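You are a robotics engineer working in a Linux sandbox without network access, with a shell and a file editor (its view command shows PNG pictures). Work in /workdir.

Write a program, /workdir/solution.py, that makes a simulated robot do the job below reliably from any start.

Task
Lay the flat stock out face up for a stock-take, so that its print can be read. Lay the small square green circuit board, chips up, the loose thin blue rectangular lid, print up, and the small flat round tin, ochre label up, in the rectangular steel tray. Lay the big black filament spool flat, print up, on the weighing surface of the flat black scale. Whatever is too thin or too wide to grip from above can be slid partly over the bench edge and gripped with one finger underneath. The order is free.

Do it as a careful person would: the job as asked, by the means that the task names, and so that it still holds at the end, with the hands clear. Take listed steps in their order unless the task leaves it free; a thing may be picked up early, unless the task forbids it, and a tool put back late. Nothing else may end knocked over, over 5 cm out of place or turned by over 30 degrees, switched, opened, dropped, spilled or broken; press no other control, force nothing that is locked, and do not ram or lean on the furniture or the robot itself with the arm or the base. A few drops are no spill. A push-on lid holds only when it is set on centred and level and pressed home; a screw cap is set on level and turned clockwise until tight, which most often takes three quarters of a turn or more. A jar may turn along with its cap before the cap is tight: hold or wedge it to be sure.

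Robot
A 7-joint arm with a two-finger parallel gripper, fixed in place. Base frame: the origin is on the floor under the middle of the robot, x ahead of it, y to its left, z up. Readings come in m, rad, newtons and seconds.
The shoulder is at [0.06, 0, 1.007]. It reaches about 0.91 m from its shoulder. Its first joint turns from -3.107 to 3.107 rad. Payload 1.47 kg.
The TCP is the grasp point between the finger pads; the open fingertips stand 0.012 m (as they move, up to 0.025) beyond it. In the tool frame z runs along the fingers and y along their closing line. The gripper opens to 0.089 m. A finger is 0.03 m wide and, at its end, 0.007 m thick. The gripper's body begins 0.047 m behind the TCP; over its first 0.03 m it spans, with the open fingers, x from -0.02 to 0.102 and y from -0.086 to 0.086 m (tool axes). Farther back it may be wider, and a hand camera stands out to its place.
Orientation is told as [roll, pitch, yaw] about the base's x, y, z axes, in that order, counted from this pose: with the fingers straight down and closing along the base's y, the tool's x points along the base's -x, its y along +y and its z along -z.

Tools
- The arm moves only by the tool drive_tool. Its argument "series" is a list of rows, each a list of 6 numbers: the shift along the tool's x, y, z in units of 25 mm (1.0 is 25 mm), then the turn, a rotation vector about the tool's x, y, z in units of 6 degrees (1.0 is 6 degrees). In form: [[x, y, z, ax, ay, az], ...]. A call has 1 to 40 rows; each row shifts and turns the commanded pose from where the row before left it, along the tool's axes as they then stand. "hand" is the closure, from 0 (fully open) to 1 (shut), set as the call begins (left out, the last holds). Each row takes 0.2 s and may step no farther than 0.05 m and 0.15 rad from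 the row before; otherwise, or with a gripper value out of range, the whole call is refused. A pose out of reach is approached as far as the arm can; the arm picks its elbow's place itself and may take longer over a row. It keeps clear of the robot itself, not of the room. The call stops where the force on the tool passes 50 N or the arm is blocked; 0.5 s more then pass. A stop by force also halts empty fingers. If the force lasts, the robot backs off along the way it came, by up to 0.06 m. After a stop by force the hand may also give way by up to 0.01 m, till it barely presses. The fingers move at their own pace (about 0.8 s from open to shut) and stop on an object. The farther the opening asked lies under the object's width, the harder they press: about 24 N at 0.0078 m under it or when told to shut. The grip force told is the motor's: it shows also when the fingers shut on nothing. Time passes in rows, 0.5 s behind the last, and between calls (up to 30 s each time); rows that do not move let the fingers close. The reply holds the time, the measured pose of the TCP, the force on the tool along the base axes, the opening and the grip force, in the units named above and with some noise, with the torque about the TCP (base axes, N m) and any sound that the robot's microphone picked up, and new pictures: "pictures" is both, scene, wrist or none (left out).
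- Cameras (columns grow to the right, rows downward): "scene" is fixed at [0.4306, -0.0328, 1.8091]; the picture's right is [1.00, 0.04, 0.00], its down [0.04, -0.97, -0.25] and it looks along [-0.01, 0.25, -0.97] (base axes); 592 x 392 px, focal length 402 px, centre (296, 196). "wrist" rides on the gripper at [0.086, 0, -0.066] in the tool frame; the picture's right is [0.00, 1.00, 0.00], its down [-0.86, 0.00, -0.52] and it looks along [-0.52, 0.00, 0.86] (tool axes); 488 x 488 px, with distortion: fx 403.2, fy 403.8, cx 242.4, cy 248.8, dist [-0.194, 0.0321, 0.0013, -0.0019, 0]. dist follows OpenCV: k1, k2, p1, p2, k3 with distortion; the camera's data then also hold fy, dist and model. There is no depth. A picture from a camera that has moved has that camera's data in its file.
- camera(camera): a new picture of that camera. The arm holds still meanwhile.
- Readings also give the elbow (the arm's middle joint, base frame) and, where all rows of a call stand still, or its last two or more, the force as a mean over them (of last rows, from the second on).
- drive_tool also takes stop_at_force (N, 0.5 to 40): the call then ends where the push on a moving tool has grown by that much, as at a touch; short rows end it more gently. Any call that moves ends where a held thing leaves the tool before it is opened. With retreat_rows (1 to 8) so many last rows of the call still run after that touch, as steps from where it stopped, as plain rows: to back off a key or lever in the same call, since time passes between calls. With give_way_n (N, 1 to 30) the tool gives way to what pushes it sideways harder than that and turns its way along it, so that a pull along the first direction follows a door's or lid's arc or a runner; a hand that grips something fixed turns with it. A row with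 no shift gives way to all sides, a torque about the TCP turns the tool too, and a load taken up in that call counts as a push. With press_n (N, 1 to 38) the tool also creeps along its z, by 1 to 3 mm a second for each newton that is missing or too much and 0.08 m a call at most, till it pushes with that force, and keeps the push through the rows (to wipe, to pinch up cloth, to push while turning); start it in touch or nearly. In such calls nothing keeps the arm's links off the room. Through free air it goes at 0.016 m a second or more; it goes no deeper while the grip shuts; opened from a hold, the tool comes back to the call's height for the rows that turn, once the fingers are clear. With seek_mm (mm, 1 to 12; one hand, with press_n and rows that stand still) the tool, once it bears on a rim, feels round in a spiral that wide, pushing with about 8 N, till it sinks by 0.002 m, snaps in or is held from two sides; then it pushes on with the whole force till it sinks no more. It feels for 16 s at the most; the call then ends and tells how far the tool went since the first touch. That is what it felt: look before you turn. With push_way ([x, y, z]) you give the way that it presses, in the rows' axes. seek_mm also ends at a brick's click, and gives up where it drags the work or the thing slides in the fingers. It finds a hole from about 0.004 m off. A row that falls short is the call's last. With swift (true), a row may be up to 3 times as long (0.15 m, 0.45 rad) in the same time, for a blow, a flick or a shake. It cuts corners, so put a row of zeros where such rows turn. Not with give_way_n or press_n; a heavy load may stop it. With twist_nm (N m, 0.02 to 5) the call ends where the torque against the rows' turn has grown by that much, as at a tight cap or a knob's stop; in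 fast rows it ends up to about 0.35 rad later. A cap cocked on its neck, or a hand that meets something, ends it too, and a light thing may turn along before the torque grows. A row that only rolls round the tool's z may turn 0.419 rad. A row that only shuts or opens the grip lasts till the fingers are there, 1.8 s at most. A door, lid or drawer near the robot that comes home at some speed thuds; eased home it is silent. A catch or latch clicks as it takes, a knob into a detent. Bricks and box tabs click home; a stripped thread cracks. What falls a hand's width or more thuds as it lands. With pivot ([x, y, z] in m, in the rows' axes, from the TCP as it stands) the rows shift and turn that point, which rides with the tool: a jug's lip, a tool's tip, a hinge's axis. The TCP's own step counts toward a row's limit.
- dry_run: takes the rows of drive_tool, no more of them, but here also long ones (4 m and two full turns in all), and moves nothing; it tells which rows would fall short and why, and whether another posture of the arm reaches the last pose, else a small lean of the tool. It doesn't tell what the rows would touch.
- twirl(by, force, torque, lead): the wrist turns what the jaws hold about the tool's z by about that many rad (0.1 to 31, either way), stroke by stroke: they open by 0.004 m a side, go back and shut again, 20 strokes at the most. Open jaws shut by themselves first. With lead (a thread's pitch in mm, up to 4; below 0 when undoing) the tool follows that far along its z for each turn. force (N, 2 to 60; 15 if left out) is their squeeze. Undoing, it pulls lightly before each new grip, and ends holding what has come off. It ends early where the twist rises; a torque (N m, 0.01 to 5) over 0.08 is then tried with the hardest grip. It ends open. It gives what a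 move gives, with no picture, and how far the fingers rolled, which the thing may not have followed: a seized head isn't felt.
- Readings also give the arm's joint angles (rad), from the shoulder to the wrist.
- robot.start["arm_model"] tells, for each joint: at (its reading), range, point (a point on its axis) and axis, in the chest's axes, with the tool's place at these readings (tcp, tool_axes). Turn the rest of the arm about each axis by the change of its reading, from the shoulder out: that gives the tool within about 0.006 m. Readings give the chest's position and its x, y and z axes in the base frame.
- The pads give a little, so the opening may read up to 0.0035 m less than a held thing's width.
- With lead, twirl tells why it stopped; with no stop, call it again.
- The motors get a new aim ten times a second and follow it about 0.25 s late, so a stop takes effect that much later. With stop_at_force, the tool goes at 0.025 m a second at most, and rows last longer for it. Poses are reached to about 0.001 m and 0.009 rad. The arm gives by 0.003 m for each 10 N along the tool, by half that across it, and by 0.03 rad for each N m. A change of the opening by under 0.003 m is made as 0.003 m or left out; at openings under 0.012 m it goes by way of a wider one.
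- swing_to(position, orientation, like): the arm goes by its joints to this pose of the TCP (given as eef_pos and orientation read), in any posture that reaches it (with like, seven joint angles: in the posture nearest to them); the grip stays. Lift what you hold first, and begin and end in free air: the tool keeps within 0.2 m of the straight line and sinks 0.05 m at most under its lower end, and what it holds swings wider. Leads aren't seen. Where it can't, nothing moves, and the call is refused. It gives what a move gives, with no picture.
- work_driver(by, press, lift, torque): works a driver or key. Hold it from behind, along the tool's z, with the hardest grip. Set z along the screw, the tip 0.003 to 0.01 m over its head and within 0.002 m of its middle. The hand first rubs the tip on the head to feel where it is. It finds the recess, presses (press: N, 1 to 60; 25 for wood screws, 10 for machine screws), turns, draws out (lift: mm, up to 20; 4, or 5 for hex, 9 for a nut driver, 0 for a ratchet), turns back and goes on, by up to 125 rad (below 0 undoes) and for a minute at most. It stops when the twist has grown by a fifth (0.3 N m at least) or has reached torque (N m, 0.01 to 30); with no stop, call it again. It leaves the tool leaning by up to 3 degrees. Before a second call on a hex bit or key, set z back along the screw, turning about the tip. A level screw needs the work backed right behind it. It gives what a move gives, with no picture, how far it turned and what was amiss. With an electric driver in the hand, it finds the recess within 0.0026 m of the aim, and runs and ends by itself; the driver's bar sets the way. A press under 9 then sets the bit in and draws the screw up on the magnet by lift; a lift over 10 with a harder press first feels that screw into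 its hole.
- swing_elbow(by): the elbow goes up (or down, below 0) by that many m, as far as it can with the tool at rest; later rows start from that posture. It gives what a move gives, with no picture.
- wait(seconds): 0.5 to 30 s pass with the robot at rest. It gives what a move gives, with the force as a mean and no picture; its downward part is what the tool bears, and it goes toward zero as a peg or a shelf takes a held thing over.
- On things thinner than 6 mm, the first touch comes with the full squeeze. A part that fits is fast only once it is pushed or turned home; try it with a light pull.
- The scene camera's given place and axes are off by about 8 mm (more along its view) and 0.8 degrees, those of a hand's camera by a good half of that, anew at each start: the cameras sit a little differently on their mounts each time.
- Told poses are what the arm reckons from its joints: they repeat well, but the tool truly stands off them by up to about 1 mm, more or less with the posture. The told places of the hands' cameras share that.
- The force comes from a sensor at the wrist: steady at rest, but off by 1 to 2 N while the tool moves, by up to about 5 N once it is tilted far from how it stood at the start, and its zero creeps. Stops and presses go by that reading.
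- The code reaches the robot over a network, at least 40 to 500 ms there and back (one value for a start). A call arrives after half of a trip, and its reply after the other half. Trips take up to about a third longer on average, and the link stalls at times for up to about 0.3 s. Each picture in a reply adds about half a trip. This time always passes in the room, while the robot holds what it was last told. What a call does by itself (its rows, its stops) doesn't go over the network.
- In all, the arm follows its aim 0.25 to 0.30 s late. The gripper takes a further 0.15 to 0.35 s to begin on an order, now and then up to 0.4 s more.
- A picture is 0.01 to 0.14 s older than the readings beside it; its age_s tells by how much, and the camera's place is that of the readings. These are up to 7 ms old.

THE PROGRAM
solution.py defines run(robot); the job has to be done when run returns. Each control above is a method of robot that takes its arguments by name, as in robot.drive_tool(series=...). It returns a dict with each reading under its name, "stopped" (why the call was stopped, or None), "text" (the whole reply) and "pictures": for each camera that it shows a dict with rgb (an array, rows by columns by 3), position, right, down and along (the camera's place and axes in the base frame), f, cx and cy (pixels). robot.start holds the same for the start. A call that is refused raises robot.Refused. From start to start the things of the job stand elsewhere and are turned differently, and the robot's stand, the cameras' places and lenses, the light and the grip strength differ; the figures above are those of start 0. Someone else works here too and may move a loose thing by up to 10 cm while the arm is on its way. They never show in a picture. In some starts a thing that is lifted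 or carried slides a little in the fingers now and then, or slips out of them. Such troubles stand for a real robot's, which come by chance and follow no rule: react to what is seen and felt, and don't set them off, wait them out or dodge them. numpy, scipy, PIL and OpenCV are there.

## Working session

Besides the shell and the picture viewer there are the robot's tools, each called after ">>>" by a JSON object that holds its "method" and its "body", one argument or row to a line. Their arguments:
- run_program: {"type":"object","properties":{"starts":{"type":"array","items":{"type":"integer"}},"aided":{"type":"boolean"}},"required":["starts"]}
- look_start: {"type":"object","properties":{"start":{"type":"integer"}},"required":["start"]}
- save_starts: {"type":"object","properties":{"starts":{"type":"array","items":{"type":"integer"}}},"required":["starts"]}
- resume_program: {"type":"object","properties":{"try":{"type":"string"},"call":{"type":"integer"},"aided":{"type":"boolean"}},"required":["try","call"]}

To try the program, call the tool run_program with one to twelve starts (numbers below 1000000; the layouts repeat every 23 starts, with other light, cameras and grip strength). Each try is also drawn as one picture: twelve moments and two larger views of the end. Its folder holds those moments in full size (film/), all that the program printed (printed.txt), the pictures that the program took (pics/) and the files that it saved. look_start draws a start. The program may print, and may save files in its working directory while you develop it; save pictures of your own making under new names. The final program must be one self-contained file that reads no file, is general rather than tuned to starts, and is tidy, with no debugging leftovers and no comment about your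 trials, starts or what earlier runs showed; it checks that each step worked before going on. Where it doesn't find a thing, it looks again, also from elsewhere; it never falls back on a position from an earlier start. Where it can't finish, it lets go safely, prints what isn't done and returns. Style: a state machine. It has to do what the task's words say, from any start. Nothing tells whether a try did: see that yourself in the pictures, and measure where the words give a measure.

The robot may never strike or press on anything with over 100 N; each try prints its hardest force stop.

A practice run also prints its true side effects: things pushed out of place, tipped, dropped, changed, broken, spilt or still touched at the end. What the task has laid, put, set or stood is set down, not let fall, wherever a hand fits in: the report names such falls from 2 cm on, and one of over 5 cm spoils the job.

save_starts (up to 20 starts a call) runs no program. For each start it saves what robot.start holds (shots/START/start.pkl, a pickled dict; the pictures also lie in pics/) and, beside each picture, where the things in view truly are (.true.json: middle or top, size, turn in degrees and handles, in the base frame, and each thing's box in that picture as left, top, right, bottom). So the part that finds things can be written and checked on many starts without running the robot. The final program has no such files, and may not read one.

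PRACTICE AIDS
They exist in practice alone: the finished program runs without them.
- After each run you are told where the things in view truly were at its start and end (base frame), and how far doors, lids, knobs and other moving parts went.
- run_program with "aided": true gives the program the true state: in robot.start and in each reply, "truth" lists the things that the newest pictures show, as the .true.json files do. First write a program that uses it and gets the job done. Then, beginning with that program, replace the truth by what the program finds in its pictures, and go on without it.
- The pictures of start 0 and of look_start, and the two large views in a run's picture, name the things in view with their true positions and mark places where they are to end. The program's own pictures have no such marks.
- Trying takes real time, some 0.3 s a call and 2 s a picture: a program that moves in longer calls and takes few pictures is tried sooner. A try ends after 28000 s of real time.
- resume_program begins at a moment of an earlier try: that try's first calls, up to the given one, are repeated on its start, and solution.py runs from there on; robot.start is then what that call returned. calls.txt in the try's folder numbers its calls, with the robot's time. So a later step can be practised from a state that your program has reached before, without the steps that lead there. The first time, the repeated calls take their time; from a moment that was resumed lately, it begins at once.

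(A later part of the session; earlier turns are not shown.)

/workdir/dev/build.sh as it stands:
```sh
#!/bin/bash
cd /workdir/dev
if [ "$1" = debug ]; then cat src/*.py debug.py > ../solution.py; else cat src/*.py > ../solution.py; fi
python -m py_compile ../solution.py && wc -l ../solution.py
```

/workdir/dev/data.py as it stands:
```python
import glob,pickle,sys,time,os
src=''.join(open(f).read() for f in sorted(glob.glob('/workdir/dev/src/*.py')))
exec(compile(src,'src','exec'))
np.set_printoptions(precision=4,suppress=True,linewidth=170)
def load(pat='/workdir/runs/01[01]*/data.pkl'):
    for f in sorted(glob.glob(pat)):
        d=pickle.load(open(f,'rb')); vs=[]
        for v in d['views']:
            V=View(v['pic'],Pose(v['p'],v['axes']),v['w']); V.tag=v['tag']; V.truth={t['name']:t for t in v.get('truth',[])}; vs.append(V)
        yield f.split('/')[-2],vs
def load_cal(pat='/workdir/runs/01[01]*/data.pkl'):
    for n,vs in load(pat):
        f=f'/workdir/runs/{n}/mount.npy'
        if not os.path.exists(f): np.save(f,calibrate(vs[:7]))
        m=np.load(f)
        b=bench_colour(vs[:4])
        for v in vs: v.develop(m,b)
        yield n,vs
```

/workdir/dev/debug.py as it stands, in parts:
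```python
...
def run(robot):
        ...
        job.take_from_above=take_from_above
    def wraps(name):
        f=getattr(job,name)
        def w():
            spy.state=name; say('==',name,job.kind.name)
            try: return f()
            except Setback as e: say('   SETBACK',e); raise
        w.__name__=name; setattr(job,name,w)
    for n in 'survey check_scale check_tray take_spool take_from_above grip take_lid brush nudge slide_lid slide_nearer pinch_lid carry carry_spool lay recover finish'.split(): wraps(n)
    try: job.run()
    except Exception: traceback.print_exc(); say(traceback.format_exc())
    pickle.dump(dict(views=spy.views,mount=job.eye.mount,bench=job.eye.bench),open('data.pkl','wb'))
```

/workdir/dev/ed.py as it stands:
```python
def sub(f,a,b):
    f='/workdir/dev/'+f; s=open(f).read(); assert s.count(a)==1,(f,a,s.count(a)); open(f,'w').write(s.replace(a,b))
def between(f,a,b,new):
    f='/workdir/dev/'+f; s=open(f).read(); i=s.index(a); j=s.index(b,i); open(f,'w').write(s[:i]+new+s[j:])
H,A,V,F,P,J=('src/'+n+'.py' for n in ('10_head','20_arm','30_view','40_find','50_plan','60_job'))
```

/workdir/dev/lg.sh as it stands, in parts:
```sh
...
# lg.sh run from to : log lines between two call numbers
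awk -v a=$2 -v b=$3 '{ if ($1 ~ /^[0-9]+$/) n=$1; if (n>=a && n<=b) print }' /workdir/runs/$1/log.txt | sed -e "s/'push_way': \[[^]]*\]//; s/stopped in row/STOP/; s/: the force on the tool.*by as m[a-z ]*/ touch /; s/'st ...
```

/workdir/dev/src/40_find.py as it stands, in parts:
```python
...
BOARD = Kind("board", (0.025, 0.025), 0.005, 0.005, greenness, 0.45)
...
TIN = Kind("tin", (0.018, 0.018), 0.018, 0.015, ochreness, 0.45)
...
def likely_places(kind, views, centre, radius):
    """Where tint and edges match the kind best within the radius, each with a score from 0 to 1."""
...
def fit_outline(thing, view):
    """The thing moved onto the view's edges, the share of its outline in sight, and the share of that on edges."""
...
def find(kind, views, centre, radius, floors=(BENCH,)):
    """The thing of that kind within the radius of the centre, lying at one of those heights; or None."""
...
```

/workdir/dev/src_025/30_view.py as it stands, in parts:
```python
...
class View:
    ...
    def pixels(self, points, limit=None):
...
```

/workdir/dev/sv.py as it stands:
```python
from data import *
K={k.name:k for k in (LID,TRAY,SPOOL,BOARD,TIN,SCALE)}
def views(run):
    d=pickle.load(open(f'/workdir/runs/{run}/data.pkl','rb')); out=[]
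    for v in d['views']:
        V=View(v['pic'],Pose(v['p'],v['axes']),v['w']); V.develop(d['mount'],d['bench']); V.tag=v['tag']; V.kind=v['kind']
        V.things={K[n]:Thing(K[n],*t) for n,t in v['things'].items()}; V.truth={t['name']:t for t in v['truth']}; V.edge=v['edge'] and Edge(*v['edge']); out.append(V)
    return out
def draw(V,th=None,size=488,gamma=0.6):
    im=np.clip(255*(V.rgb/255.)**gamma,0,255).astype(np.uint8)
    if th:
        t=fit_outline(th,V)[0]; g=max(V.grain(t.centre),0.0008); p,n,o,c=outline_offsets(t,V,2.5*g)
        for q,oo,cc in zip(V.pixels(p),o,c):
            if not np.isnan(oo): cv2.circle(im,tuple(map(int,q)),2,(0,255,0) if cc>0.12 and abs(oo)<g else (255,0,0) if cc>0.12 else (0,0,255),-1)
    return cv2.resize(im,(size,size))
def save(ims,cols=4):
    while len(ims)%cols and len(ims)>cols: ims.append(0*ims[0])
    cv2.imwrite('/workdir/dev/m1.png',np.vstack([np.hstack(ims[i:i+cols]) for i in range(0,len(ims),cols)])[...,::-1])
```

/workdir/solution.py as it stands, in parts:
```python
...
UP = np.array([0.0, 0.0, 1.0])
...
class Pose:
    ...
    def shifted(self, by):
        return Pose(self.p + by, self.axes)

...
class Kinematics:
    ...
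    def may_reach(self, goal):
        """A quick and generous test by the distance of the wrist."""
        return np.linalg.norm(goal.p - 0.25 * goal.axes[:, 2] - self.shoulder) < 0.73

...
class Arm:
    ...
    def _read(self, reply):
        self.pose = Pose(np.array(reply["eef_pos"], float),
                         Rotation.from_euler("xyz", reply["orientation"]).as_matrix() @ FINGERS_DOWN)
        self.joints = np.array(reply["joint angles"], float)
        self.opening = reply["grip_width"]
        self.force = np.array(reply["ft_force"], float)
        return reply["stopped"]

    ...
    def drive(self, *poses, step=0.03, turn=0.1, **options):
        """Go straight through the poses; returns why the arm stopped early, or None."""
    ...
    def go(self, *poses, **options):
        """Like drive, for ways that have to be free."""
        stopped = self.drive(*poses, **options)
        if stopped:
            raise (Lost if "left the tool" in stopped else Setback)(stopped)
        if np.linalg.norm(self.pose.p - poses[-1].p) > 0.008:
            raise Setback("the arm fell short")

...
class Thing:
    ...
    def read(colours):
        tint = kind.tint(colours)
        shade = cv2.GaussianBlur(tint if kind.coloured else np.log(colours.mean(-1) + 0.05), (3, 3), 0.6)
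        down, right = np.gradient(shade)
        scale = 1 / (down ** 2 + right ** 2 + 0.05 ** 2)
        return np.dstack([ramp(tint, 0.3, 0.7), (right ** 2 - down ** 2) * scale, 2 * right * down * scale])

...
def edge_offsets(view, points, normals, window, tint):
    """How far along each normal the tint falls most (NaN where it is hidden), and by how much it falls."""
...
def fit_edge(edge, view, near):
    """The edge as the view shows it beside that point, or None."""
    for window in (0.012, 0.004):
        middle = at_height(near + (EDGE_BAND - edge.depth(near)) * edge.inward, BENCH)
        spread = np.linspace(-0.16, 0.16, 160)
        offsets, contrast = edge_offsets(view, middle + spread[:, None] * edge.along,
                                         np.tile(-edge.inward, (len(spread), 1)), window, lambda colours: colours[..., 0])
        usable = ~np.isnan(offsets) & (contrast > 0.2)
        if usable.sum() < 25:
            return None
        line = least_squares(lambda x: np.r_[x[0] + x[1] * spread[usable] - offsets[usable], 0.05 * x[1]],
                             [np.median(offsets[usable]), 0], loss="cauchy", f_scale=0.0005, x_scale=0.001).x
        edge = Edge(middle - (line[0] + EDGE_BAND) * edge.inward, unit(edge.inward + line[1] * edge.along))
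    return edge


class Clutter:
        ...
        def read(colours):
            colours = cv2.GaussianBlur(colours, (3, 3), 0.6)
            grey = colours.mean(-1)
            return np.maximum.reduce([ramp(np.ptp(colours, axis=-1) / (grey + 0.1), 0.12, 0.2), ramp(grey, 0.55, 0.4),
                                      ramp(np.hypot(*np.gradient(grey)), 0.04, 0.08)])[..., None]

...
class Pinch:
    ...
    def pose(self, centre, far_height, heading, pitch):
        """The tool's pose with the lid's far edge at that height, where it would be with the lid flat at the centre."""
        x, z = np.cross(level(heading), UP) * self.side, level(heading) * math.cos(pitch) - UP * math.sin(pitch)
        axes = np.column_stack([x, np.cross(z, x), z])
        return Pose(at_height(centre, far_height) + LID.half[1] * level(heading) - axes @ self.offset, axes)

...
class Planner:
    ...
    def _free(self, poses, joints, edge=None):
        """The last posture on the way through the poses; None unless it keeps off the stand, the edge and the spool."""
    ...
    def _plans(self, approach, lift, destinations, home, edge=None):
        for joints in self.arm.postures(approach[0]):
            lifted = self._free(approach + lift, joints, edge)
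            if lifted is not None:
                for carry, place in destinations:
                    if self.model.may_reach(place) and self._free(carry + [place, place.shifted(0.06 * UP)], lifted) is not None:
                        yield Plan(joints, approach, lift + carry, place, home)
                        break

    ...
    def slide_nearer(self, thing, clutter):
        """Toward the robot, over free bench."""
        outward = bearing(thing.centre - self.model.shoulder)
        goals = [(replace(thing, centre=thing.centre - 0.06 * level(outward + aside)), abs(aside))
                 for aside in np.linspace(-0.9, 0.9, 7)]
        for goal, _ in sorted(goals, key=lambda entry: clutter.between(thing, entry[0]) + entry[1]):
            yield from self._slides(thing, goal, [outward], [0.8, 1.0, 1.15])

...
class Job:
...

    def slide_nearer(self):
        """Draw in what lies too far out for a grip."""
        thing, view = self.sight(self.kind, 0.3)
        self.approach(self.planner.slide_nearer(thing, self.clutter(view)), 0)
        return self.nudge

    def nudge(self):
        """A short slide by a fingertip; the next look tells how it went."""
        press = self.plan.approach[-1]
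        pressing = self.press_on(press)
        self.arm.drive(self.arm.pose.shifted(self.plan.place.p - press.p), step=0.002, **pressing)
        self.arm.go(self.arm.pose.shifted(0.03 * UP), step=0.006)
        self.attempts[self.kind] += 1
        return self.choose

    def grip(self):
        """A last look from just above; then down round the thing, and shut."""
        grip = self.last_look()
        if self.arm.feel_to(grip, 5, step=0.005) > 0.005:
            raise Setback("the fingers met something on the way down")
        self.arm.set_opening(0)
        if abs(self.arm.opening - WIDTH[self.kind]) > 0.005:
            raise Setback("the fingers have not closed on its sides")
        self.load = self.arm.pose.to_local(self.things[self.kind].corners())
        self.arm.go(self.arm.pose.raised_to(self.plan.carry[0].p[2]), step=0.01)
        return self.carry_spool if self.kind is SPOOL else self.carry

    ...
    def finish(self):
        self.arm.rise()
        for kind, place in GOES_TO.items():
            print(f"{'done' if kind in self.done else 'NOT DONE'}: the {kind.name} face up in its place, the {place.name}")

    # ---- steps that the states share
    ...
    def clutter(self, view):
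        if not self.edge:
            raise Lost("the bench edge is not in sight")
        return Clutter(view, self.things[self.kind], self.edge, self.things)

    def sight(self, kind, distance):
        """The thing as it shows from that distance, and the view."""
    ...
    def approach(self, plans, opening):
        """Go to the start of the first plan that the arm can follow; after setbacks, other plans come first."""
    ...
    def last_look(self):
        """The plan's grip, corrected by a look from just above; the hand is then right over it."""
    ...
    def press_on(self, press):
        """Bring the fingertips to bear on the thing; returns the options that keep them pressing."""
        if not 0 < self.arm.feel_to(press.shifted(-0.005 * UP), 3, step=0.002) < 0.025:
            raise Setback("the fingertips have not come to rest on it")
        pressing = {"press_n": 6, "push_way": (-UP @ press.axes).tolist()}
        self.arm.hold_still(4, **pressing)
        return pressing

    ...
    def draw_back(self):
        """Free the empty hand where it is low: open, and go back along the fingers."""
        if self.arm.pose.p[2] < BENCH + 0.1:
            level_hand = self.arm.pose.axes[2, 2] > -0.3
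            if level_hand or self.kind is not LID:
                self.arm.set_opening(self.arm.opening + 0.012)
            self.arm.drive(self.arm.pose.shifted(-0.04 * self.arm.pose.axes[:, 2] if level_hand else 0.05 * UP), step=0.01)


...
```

```bash
cd /workdir; f(){ sed -e "s/'push_way': \[[^]]*\]//; s/stopped in row/STOP/; s/: the force on the tool.*by as m[a-z ]*/ touch /; s/'stop_at_force'/saf/; s/, /,/g" | grep -v "swing\|camera\|dry_run"| cut -c1-150; }; for r in 031_start42 031_start28; do echo $r; grep -A8 "== nudge" runs/$r/log.txt | f; done; grep -B12 -A3 "SETBACK the board is not" runs/031_start28/log.txt | f;  grep -B8 -A3 "SETBACK the tin is not" runs/031_start42/log.txt | f
```

```text
031_start42
== nudge board
140 drive 23 {saf: 3} t343 p[0.7954,0.244,0.7947] w0.0 F[0.5,0.6,0.3] STOP 23 touch ([0.797,0.245,0.765],134.0,0)
141 drive 4 {'press_n': 6,} t345 p[0.7961,0.2437,0.7941] w0.0 F[-1.1,0.1,6.7]  ([0.797,0.245,0.765],133.0,0)
142 drive 30 {'press_n': 6,} t352 p[0.7752,0.1889,0.7941] w0.0 F[0.1,2.4,6.7]  ([0.776,0.191,0.765],133.0,0)
143 drive 6 {} t354 p[0.7737,0.1863,0.8171] w0.0 F[0.2,0.6,-0.4]  ([0.774,0.189,0.765],133.0,0)
== check_tray board
144 drive 5 {} t356 p[0.7738,0.1864,0.98] w0.0 F[0.3,0.3,-0.2]  ([0.774,0.189,0.765],133.0,0)
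--
== nudge tin
177 drive 23 {saf: 3} t423 p[0.576,0.1599,0.8028] w0.0 F[0.0,0.8,0.2] STOP 23 touch ([0.579,0.161,0.767],-5.0,0)
178 drive 4 {'press_n': 6,} t425 p[0.5764,0.1602,0.8027] w0.0 F[-2.1,0.1,6.5]  ([0.58,0.161,0.767],-5.0,0)
179 drive 31 {'press_n': 6,} t432 p[0.5223,0.1432,0.8026] w0.0 F[2.7,1.3,6.0]  ([0.526,0.144,0.767],-5.0,0)
180 drive 6 {} t434 p[0.5204,0.1427,0.8281] w0.0 F[0.0,0.9,-0.5]  ([0.524,0.143,0.768],-4.0,0)
== check_tray tin
181 drive 4 {} t436 p[0.5196,0.1427,0.9801] w0.0 F[0.2,0.9,-0.5]  ([0.524,0.143,0.768],-4.0,0)
031_start28
== nudge board
140 drive 23 {saf: 3} t318 p[0.8781,-0.0145,0.7953] w0.0 F[0.1,0.4,0.0] STOP 23 touch ([0.88,-0.016,0.765],-65.0,0)
141 drive 4 {'press_n': 6,} t320 p[0.8791,-0.0146,0.7943] w0.0 F[-1.3,0.1,5.3]  ([0.88,-0.016,0.765],-65.0,0)
142 drive 30 {'press_n': 6,} t327 p[0.8316,0.018,0.7943] w0.0 F[0.8,-0.4,5.7]  ([0.833,0.016,0.765],-65.0,0)
143 drive 6 {} t329 p[0.8289,0.0188,0.818] w0.0 F[0.1,0.4,0.0]  ([0.831,0.017,0.765],-64.0,0)
== check_tray board
144 drive 5 {} t331 p[0.8287,0.0186,0.9794] w0.0 F[0.1,0.2,-0.4]  ([0.831,0.017,0.765],-64.0,0)
--
== nudge tin
184 drive 23 {saf: 3} t419 p[0.5864,0.0014,0.798] w0.0 F[0.0,0.2,-0.1]  ([0.647,-0.009,0.768],-119.0,0)
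   SETBACK the fingertips have not come to rest on it
== recover tin
185 drive 5 {'hand': 0.865} t422 p[0.5854,0.0017,0.7984] w0.0119 F[0.1,0.5,0.0]  ([0.647,-0.009,0.768],-119.0,0)
186 drive 6 {} t424 p[0.5854,0.002,0.848] w0.0119 F[0.0,0.2,0.0]  ([0.647,-0.009,0.768],-119.0,0)
187 drive 4 {} t425 p[0.585,0.0021,0.9801] w0.0119 F[0.2,0.7,0.0]  ([0.647,-0.009,0.768],-119.0,0)
== check_tray tin
143 drive 6 {} t329 p[0.8289,0.0188,0.818] w0.0 F[0.1,0.4,0.0]  ([0.831,0.017,0.765],-64.0,0)
== check_tray board
144 drive 5 {} t331 p[0.8287,0.0186,0.9794] w0.0 F[0.1,0.2,-0.4]  ([0.831,0.017,0.765],-64.0,0)
   find tray [-0.3,1.4] z0.774 sc 0.68 seen 0.78 m 0.89
   find lid [-0.1,1.4] z0.765 sc 0.90 seen 1.00 m 0.97
== take_from_above board
148 drive 2 {} t340 p[0.8412,-0.0162,0.9349] w0.0 F[0.2,0.2,0.1]  ([0.831,0.017,0.765],-64.0,0)
   find board None
   SETBACK the board is not where it was
== recover board
150 drive 2 {} t342 p[0.8414,-0.0161,0.9799] w0.0 F[0.2,0.3,-0.2]  ([0.831,0.017,0.765],-64.0,0)
== survey board
--
   find tin [-0.0,0.4] z0.775 sc 0.97 seen 1.00 m 0.94
   find tray [2.8,-0.1] z0.774 sc 0.67 seen 0.72 m 0.72
== check_tray board
   find tray [-0.2,1.4] z0.774 sc 0.68 seen 0.78 m 0.88
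   find lid [0.0,1.4] z0.765 sc 0.90 seen 1.00 m 0.97
== take_from_above board
162 drive 2 {} t371 p[0.8413,-0.0137,0.934] w0.0 F[-0.1,0.4,0.4]  ([0.831,0.017,0.765],-64.0,0)
   find board None
   SETBACK the board is not where it was
== recover board
164 drive 2 {} t373 p[0.8415,-0.0143,0.9798] w0.0 F[-0.1,0.2,-0.3]  ([0.831,0.017,0.765],-64.0,0)
== survey board
   find tray [-0.3,0.2] z0.774 sc 0.61 seen 0.80 m 0.99
   find lid [0.1,-0.5] z0.765 sc 0.93 seen 1.00 m 1.00
   find board [-0.1,0.3] z0.769 sc 0.72 seen 0.88 m 1.00
== take_from_above tin
185 drive 2 {} t446 p[0.541,0.1505,0.9443] w0.0 F[0.0,0.6,-0.1]  ([0.524,0.143,0.768],-4.0,0)
   find tin None
   SETBACK the tin is not where it was
== recover tin
187 drive 1 {} t448 p[0.5403,0.15,0.9796] w0.0 F[0.1,0.4,-0.7]  ([0.524,0.143,0.768],-4.0,0)
== survey tin
```

```bash
cd /workdir/dev; cat > t21.py <<'EOF'
from sv import *
ims=[]
for run,kind in (('031_start28',BOARD),('031_start42',TIN)):
    vs=views(run)
    for i,v in enumerate(vs):
        if v.tag=='take_from_above' and v.kind==kind.name:
            th=v.things[kind]; r=find(kind,[v],th.centre,0.14)
            k2=replace(kind,sure=0.05)
            print(run,i,th.centre,bool(r),v.bench_share,[(np.round(g.centre[:2],3),round(s,2),np.round(fit_outline(g,v)[1:],2)) for g,s in likely_places(k2,[v],th.centre,0.14)][:2])
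            im=draw(v,None,size=400,gamma=1); ims.append(im)
save(ims[:6],3)
EOF
python t21.py
```

```text
031_start28 41 [ 0.8813 -0.0151  0.765 ] False 0.5057360252620263 [(array([0.831, 0.019]), 0.32, array([0.47, 1.  ])), (array([0.873, 0.089]), 0.15, array([1.  , 0.48]))]
031_start28 47 [ 0.8813 -0.0151  0.765 ] False 0.4935039303950551 [(array([0.831, 0.019]), 0.23, array([0.43, 1.  ])), (array([0.873, 0.089]), 0.16, array([1.  , 0.48]))]
031_start28 69 [0.831  0.0179 0.765 ] True 0.5997211771029293 [(array([0.831, 0.018]), 0.74, array([1., 1.])), (array([0.873, 0.088]), 0.15, array([1.  , 0.47]))]
031_start42 48 [0.5789 0.1614 0.775 ] False 0.7980843523246439 []
031_start42 54 [0.5242 0.1441 0.775 ] True 0.7810778352593389 [(array([0.524, 0.144]), 0.97, array([1.  , 0.98]))]
```

View /workdir/dev/m1.png

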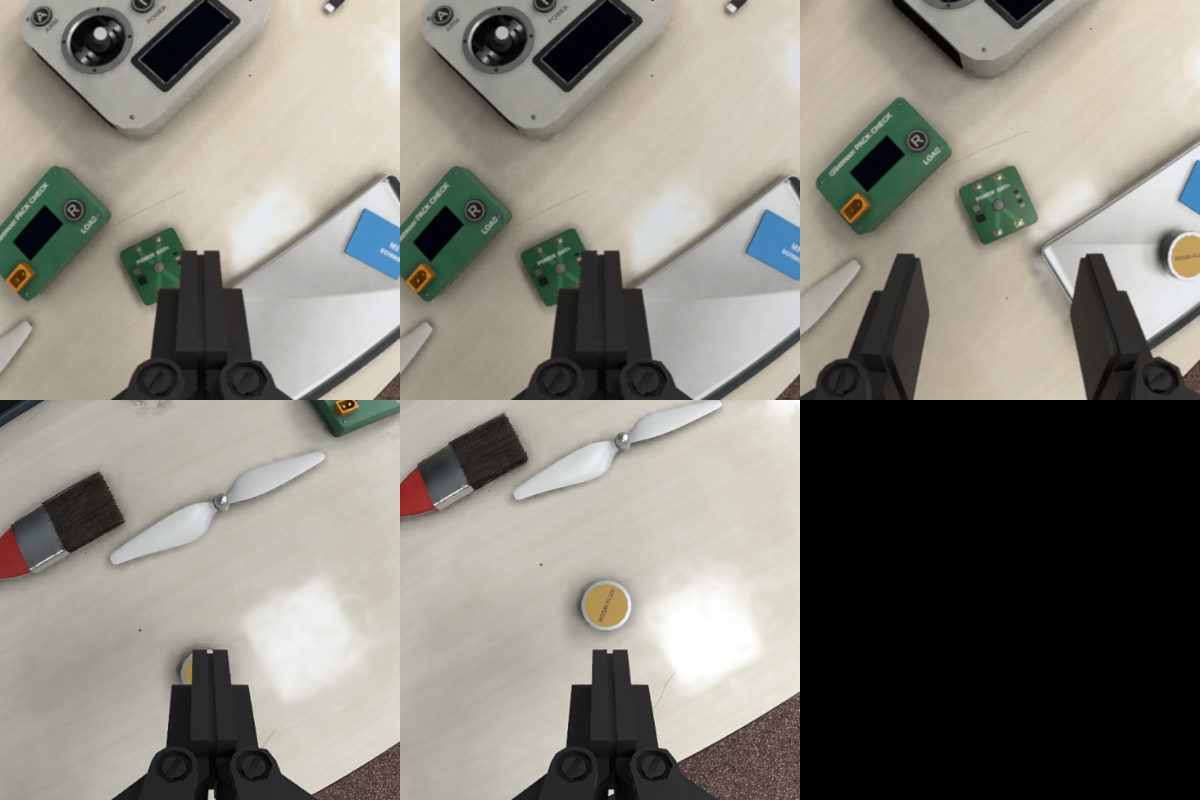

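```bash
cd /workdir; grep "find board\|== survey" runs/031_start28/log.txt; cd dev; cat > t21.py <<'EOF'
from sv import *
vs=views('031_start28'); ims=[]
for i,v in enumerate(vs):
    if v.tag=='survey' and i>41 and i<54:
        px=v.pixels(np.array([0.831,0.017,0.765]))
        k2=replace(BOARD,sure=0.05)
        print(i,px,[(np.round(g.centre[:2],3),round(s,2),np.round(fit_outline(g,v)[1:],2)) for g,s in likely_places(k2,[v],np.array([0.831,0.017,0.765]),0.03)][:1])
        if 0<px[0]<488 and 0<px[1]<488: ims.append(draw(v,None,size=400,gamma=1))
save(ims[:4],4)
EOF
python t21.py
```

```text
== survey spool
   find board [-0.7, 0.8] z0.765 sc 0.82 seen 1.00 m 0.99
== survey lid
   find board [-0.4, 1.2] z0.765 sc 0.80 seen 1.00 m 0.92
   find board [-0.7, 0.9] z0.765 sc 0.74 seen 0.96 m 1.00
   find board None
== survey board
   find board None
   find board None
== survey board
   find board [-0.3, 1.0] z0.765 sc 0.81 seen 1.00 m 0.98
== survey tin
   find board [-0.0, 0.9] z0.765 sc 0.79 seen 1.00 m 0.94
   find board [-0.5, 0.5] z0.765 sc 0.74 seen 1.00 m 1.00
   find board [-0.5, 1.0] z0.769 sc 0.73 seen 1.00 m 0.98
42 [-52.6476 117.4403] []
43 [229.4244 -12.8377] []
44 [533.6294  93.6539] []
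45 [-99. -99.] []
48 [ 69.0739 126.9926] [(array([0.831, 0.019]), 0.81, array([1.  , 0.95]))]
49 [-99. -99.] []
50 [390.3695 121.6204] [(array([0.831, 0.019]), 0.79, array([1.  , 0.98]))]
51 [596.5337 290.7844] []
52 [-99. -99.] []
```

View /workdir/dev/m1.png

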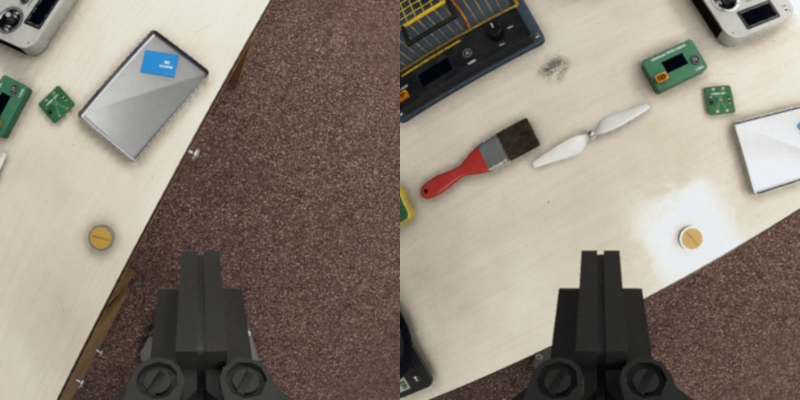

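```bash
cd /workdir/dev; cat > /tmp/e.py <<'EOF'
from ed import *
between(J,"    def slide_nearer(self):","    def grip(self):",'''    def slide_nearer(self):
        """Draw in, under a fingertip, what lies too far out for a grip."""
        thing, view = self.sight(self.kind, 0.3)
        self.approach(self.planner.slide_nearer(thing, self.clutter(view)), 0)
        shift = self.plan.place.p - self.plan.approach[-1].p
        pressing = self.press_on(self.last_look())
        self.arm.drive(self.arm.pose.shifted(shift), step=0.002, **pressing)
        self.arm.go(self.arm.pose.shifted(0.03 * UP), step=0.006)
        self.things[self.kind] = replace(thing, centre=thing.centre + shift)
        self.attempts[self.kind] += 1
        return self.choose

''')
sub('debug.py',"take_lid brush nudge","take_lid brush")
EOF
PYTHONPATH=. python /tmp/e.py; cd ..; dev/build.sh; python -m pyflakes solution.py 2>&1 | head; awk 'length>120 {print FILENAME": "FNR": "length}' dev/src/*.py; python - <<'EOF'
import re,ast
s=open('/workdir/solution.py').read()
t=ast.parse(s)
names=set()
for n in ast.walk(t):
    if isinstance(n,(ast.FunctionDef,ast.ClassDef)): names.add(n.name)
    if isinstance(n,ast.Assign):
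        for x in n.targets:
            for y in ast.walk(x):
                if isinstance(y,ast.Name) and y.id.isupper(): names.add(y.id)
                if isinstance(y,ast.Attribute): names.add(y.attr)
for n in sorted(names):
    if len(re.findall(r'\b'+n+r'\b',s))<2: print('once',n)
EOF
```

```text
1449 ../solution.py
python3.13: No module named pyflakes
dev/src/40_find.py: 290: 122
dev/src/50_plan.py: 180: 129
dev/src/60_job.py: 251: 123
dev/src/60_job.py: 349: 123
```

```bash
cd /workdir/dev; cat > /tmp/e.py <<'EOF'
from ed import *
sub(J,'''        shift = self.plan.place.p - self.plan.approach[-1].p
        pressing = self.press_on(self.last_look())
''','''        press = self.plan.approach[-1]
        pressing, shift = self.press_on(press), self.plan.place.p - press.p
''')
sub(F,'''        offsets, contrast = edge_offsets(view, middle + spread[:, None] * edge.along,
                                         np.tile(-edge.inward, (len(spread), 1)), window, lambda colours: colours[..., 0])
''','''        points, normals = middle + spread[:, None] * edge.along, np.tile(-edge.inward, (len(spread), 1))
        offsets, contrast = edge_offsets(view, points, normals, window, lambda colours: colours[..., 0])
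''')
sub(P,'''                    if self.model.may_reach(place) and self._free(carry + [place, place.shifted(0.06 * UP)], lifted) is not None:
''','''                    way = carry + [place, place.shifted(0.06 * UP)]
                    if self.model.may_reach(place) and self._free(way, lifted) is not None:
''')
sub(J,'''            print(f"{'done' if kind in self.done else 'NOT DONE'}: the {kind.name} face up in its place, the {place.name}")
''','''            outcome = "done" if kind in self.done else "NOT DONE"
            print(f"{outcome}: the {kind.name} face up in its place, the {place.name}")
''')
sub(J,'''            self.arm.drive(self.arm.pose.shifted(-0.04 * self.arm.pose.axes[:, 2] if level_hand else 0.05 * UP), step=0.01)
''','''            away = -0.04 * self.arm.pose.axes[:, 2] if level_hand else 0.05 * UP
            self.arm.drive(self.arm.pose.shifted(away), step=0.01)
''')
sub(A,'''        self.force = np.array(reply["ft_force"], float)
''','')
EOF
PYTHONPATH=. python /tmp/e.py; grep -n "\.force" src/*.py debug.py; cd ..; dev/build.sh; awk 'length>120 {print FILENAME": "FNR": "length}' dev/src/*.py; cp -r dev/src dev/src_031; grep -n -i "trial\|start [0-9]\|earlier\|run[s ]" solution.py
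```

```text
1451 ../solution.py
```

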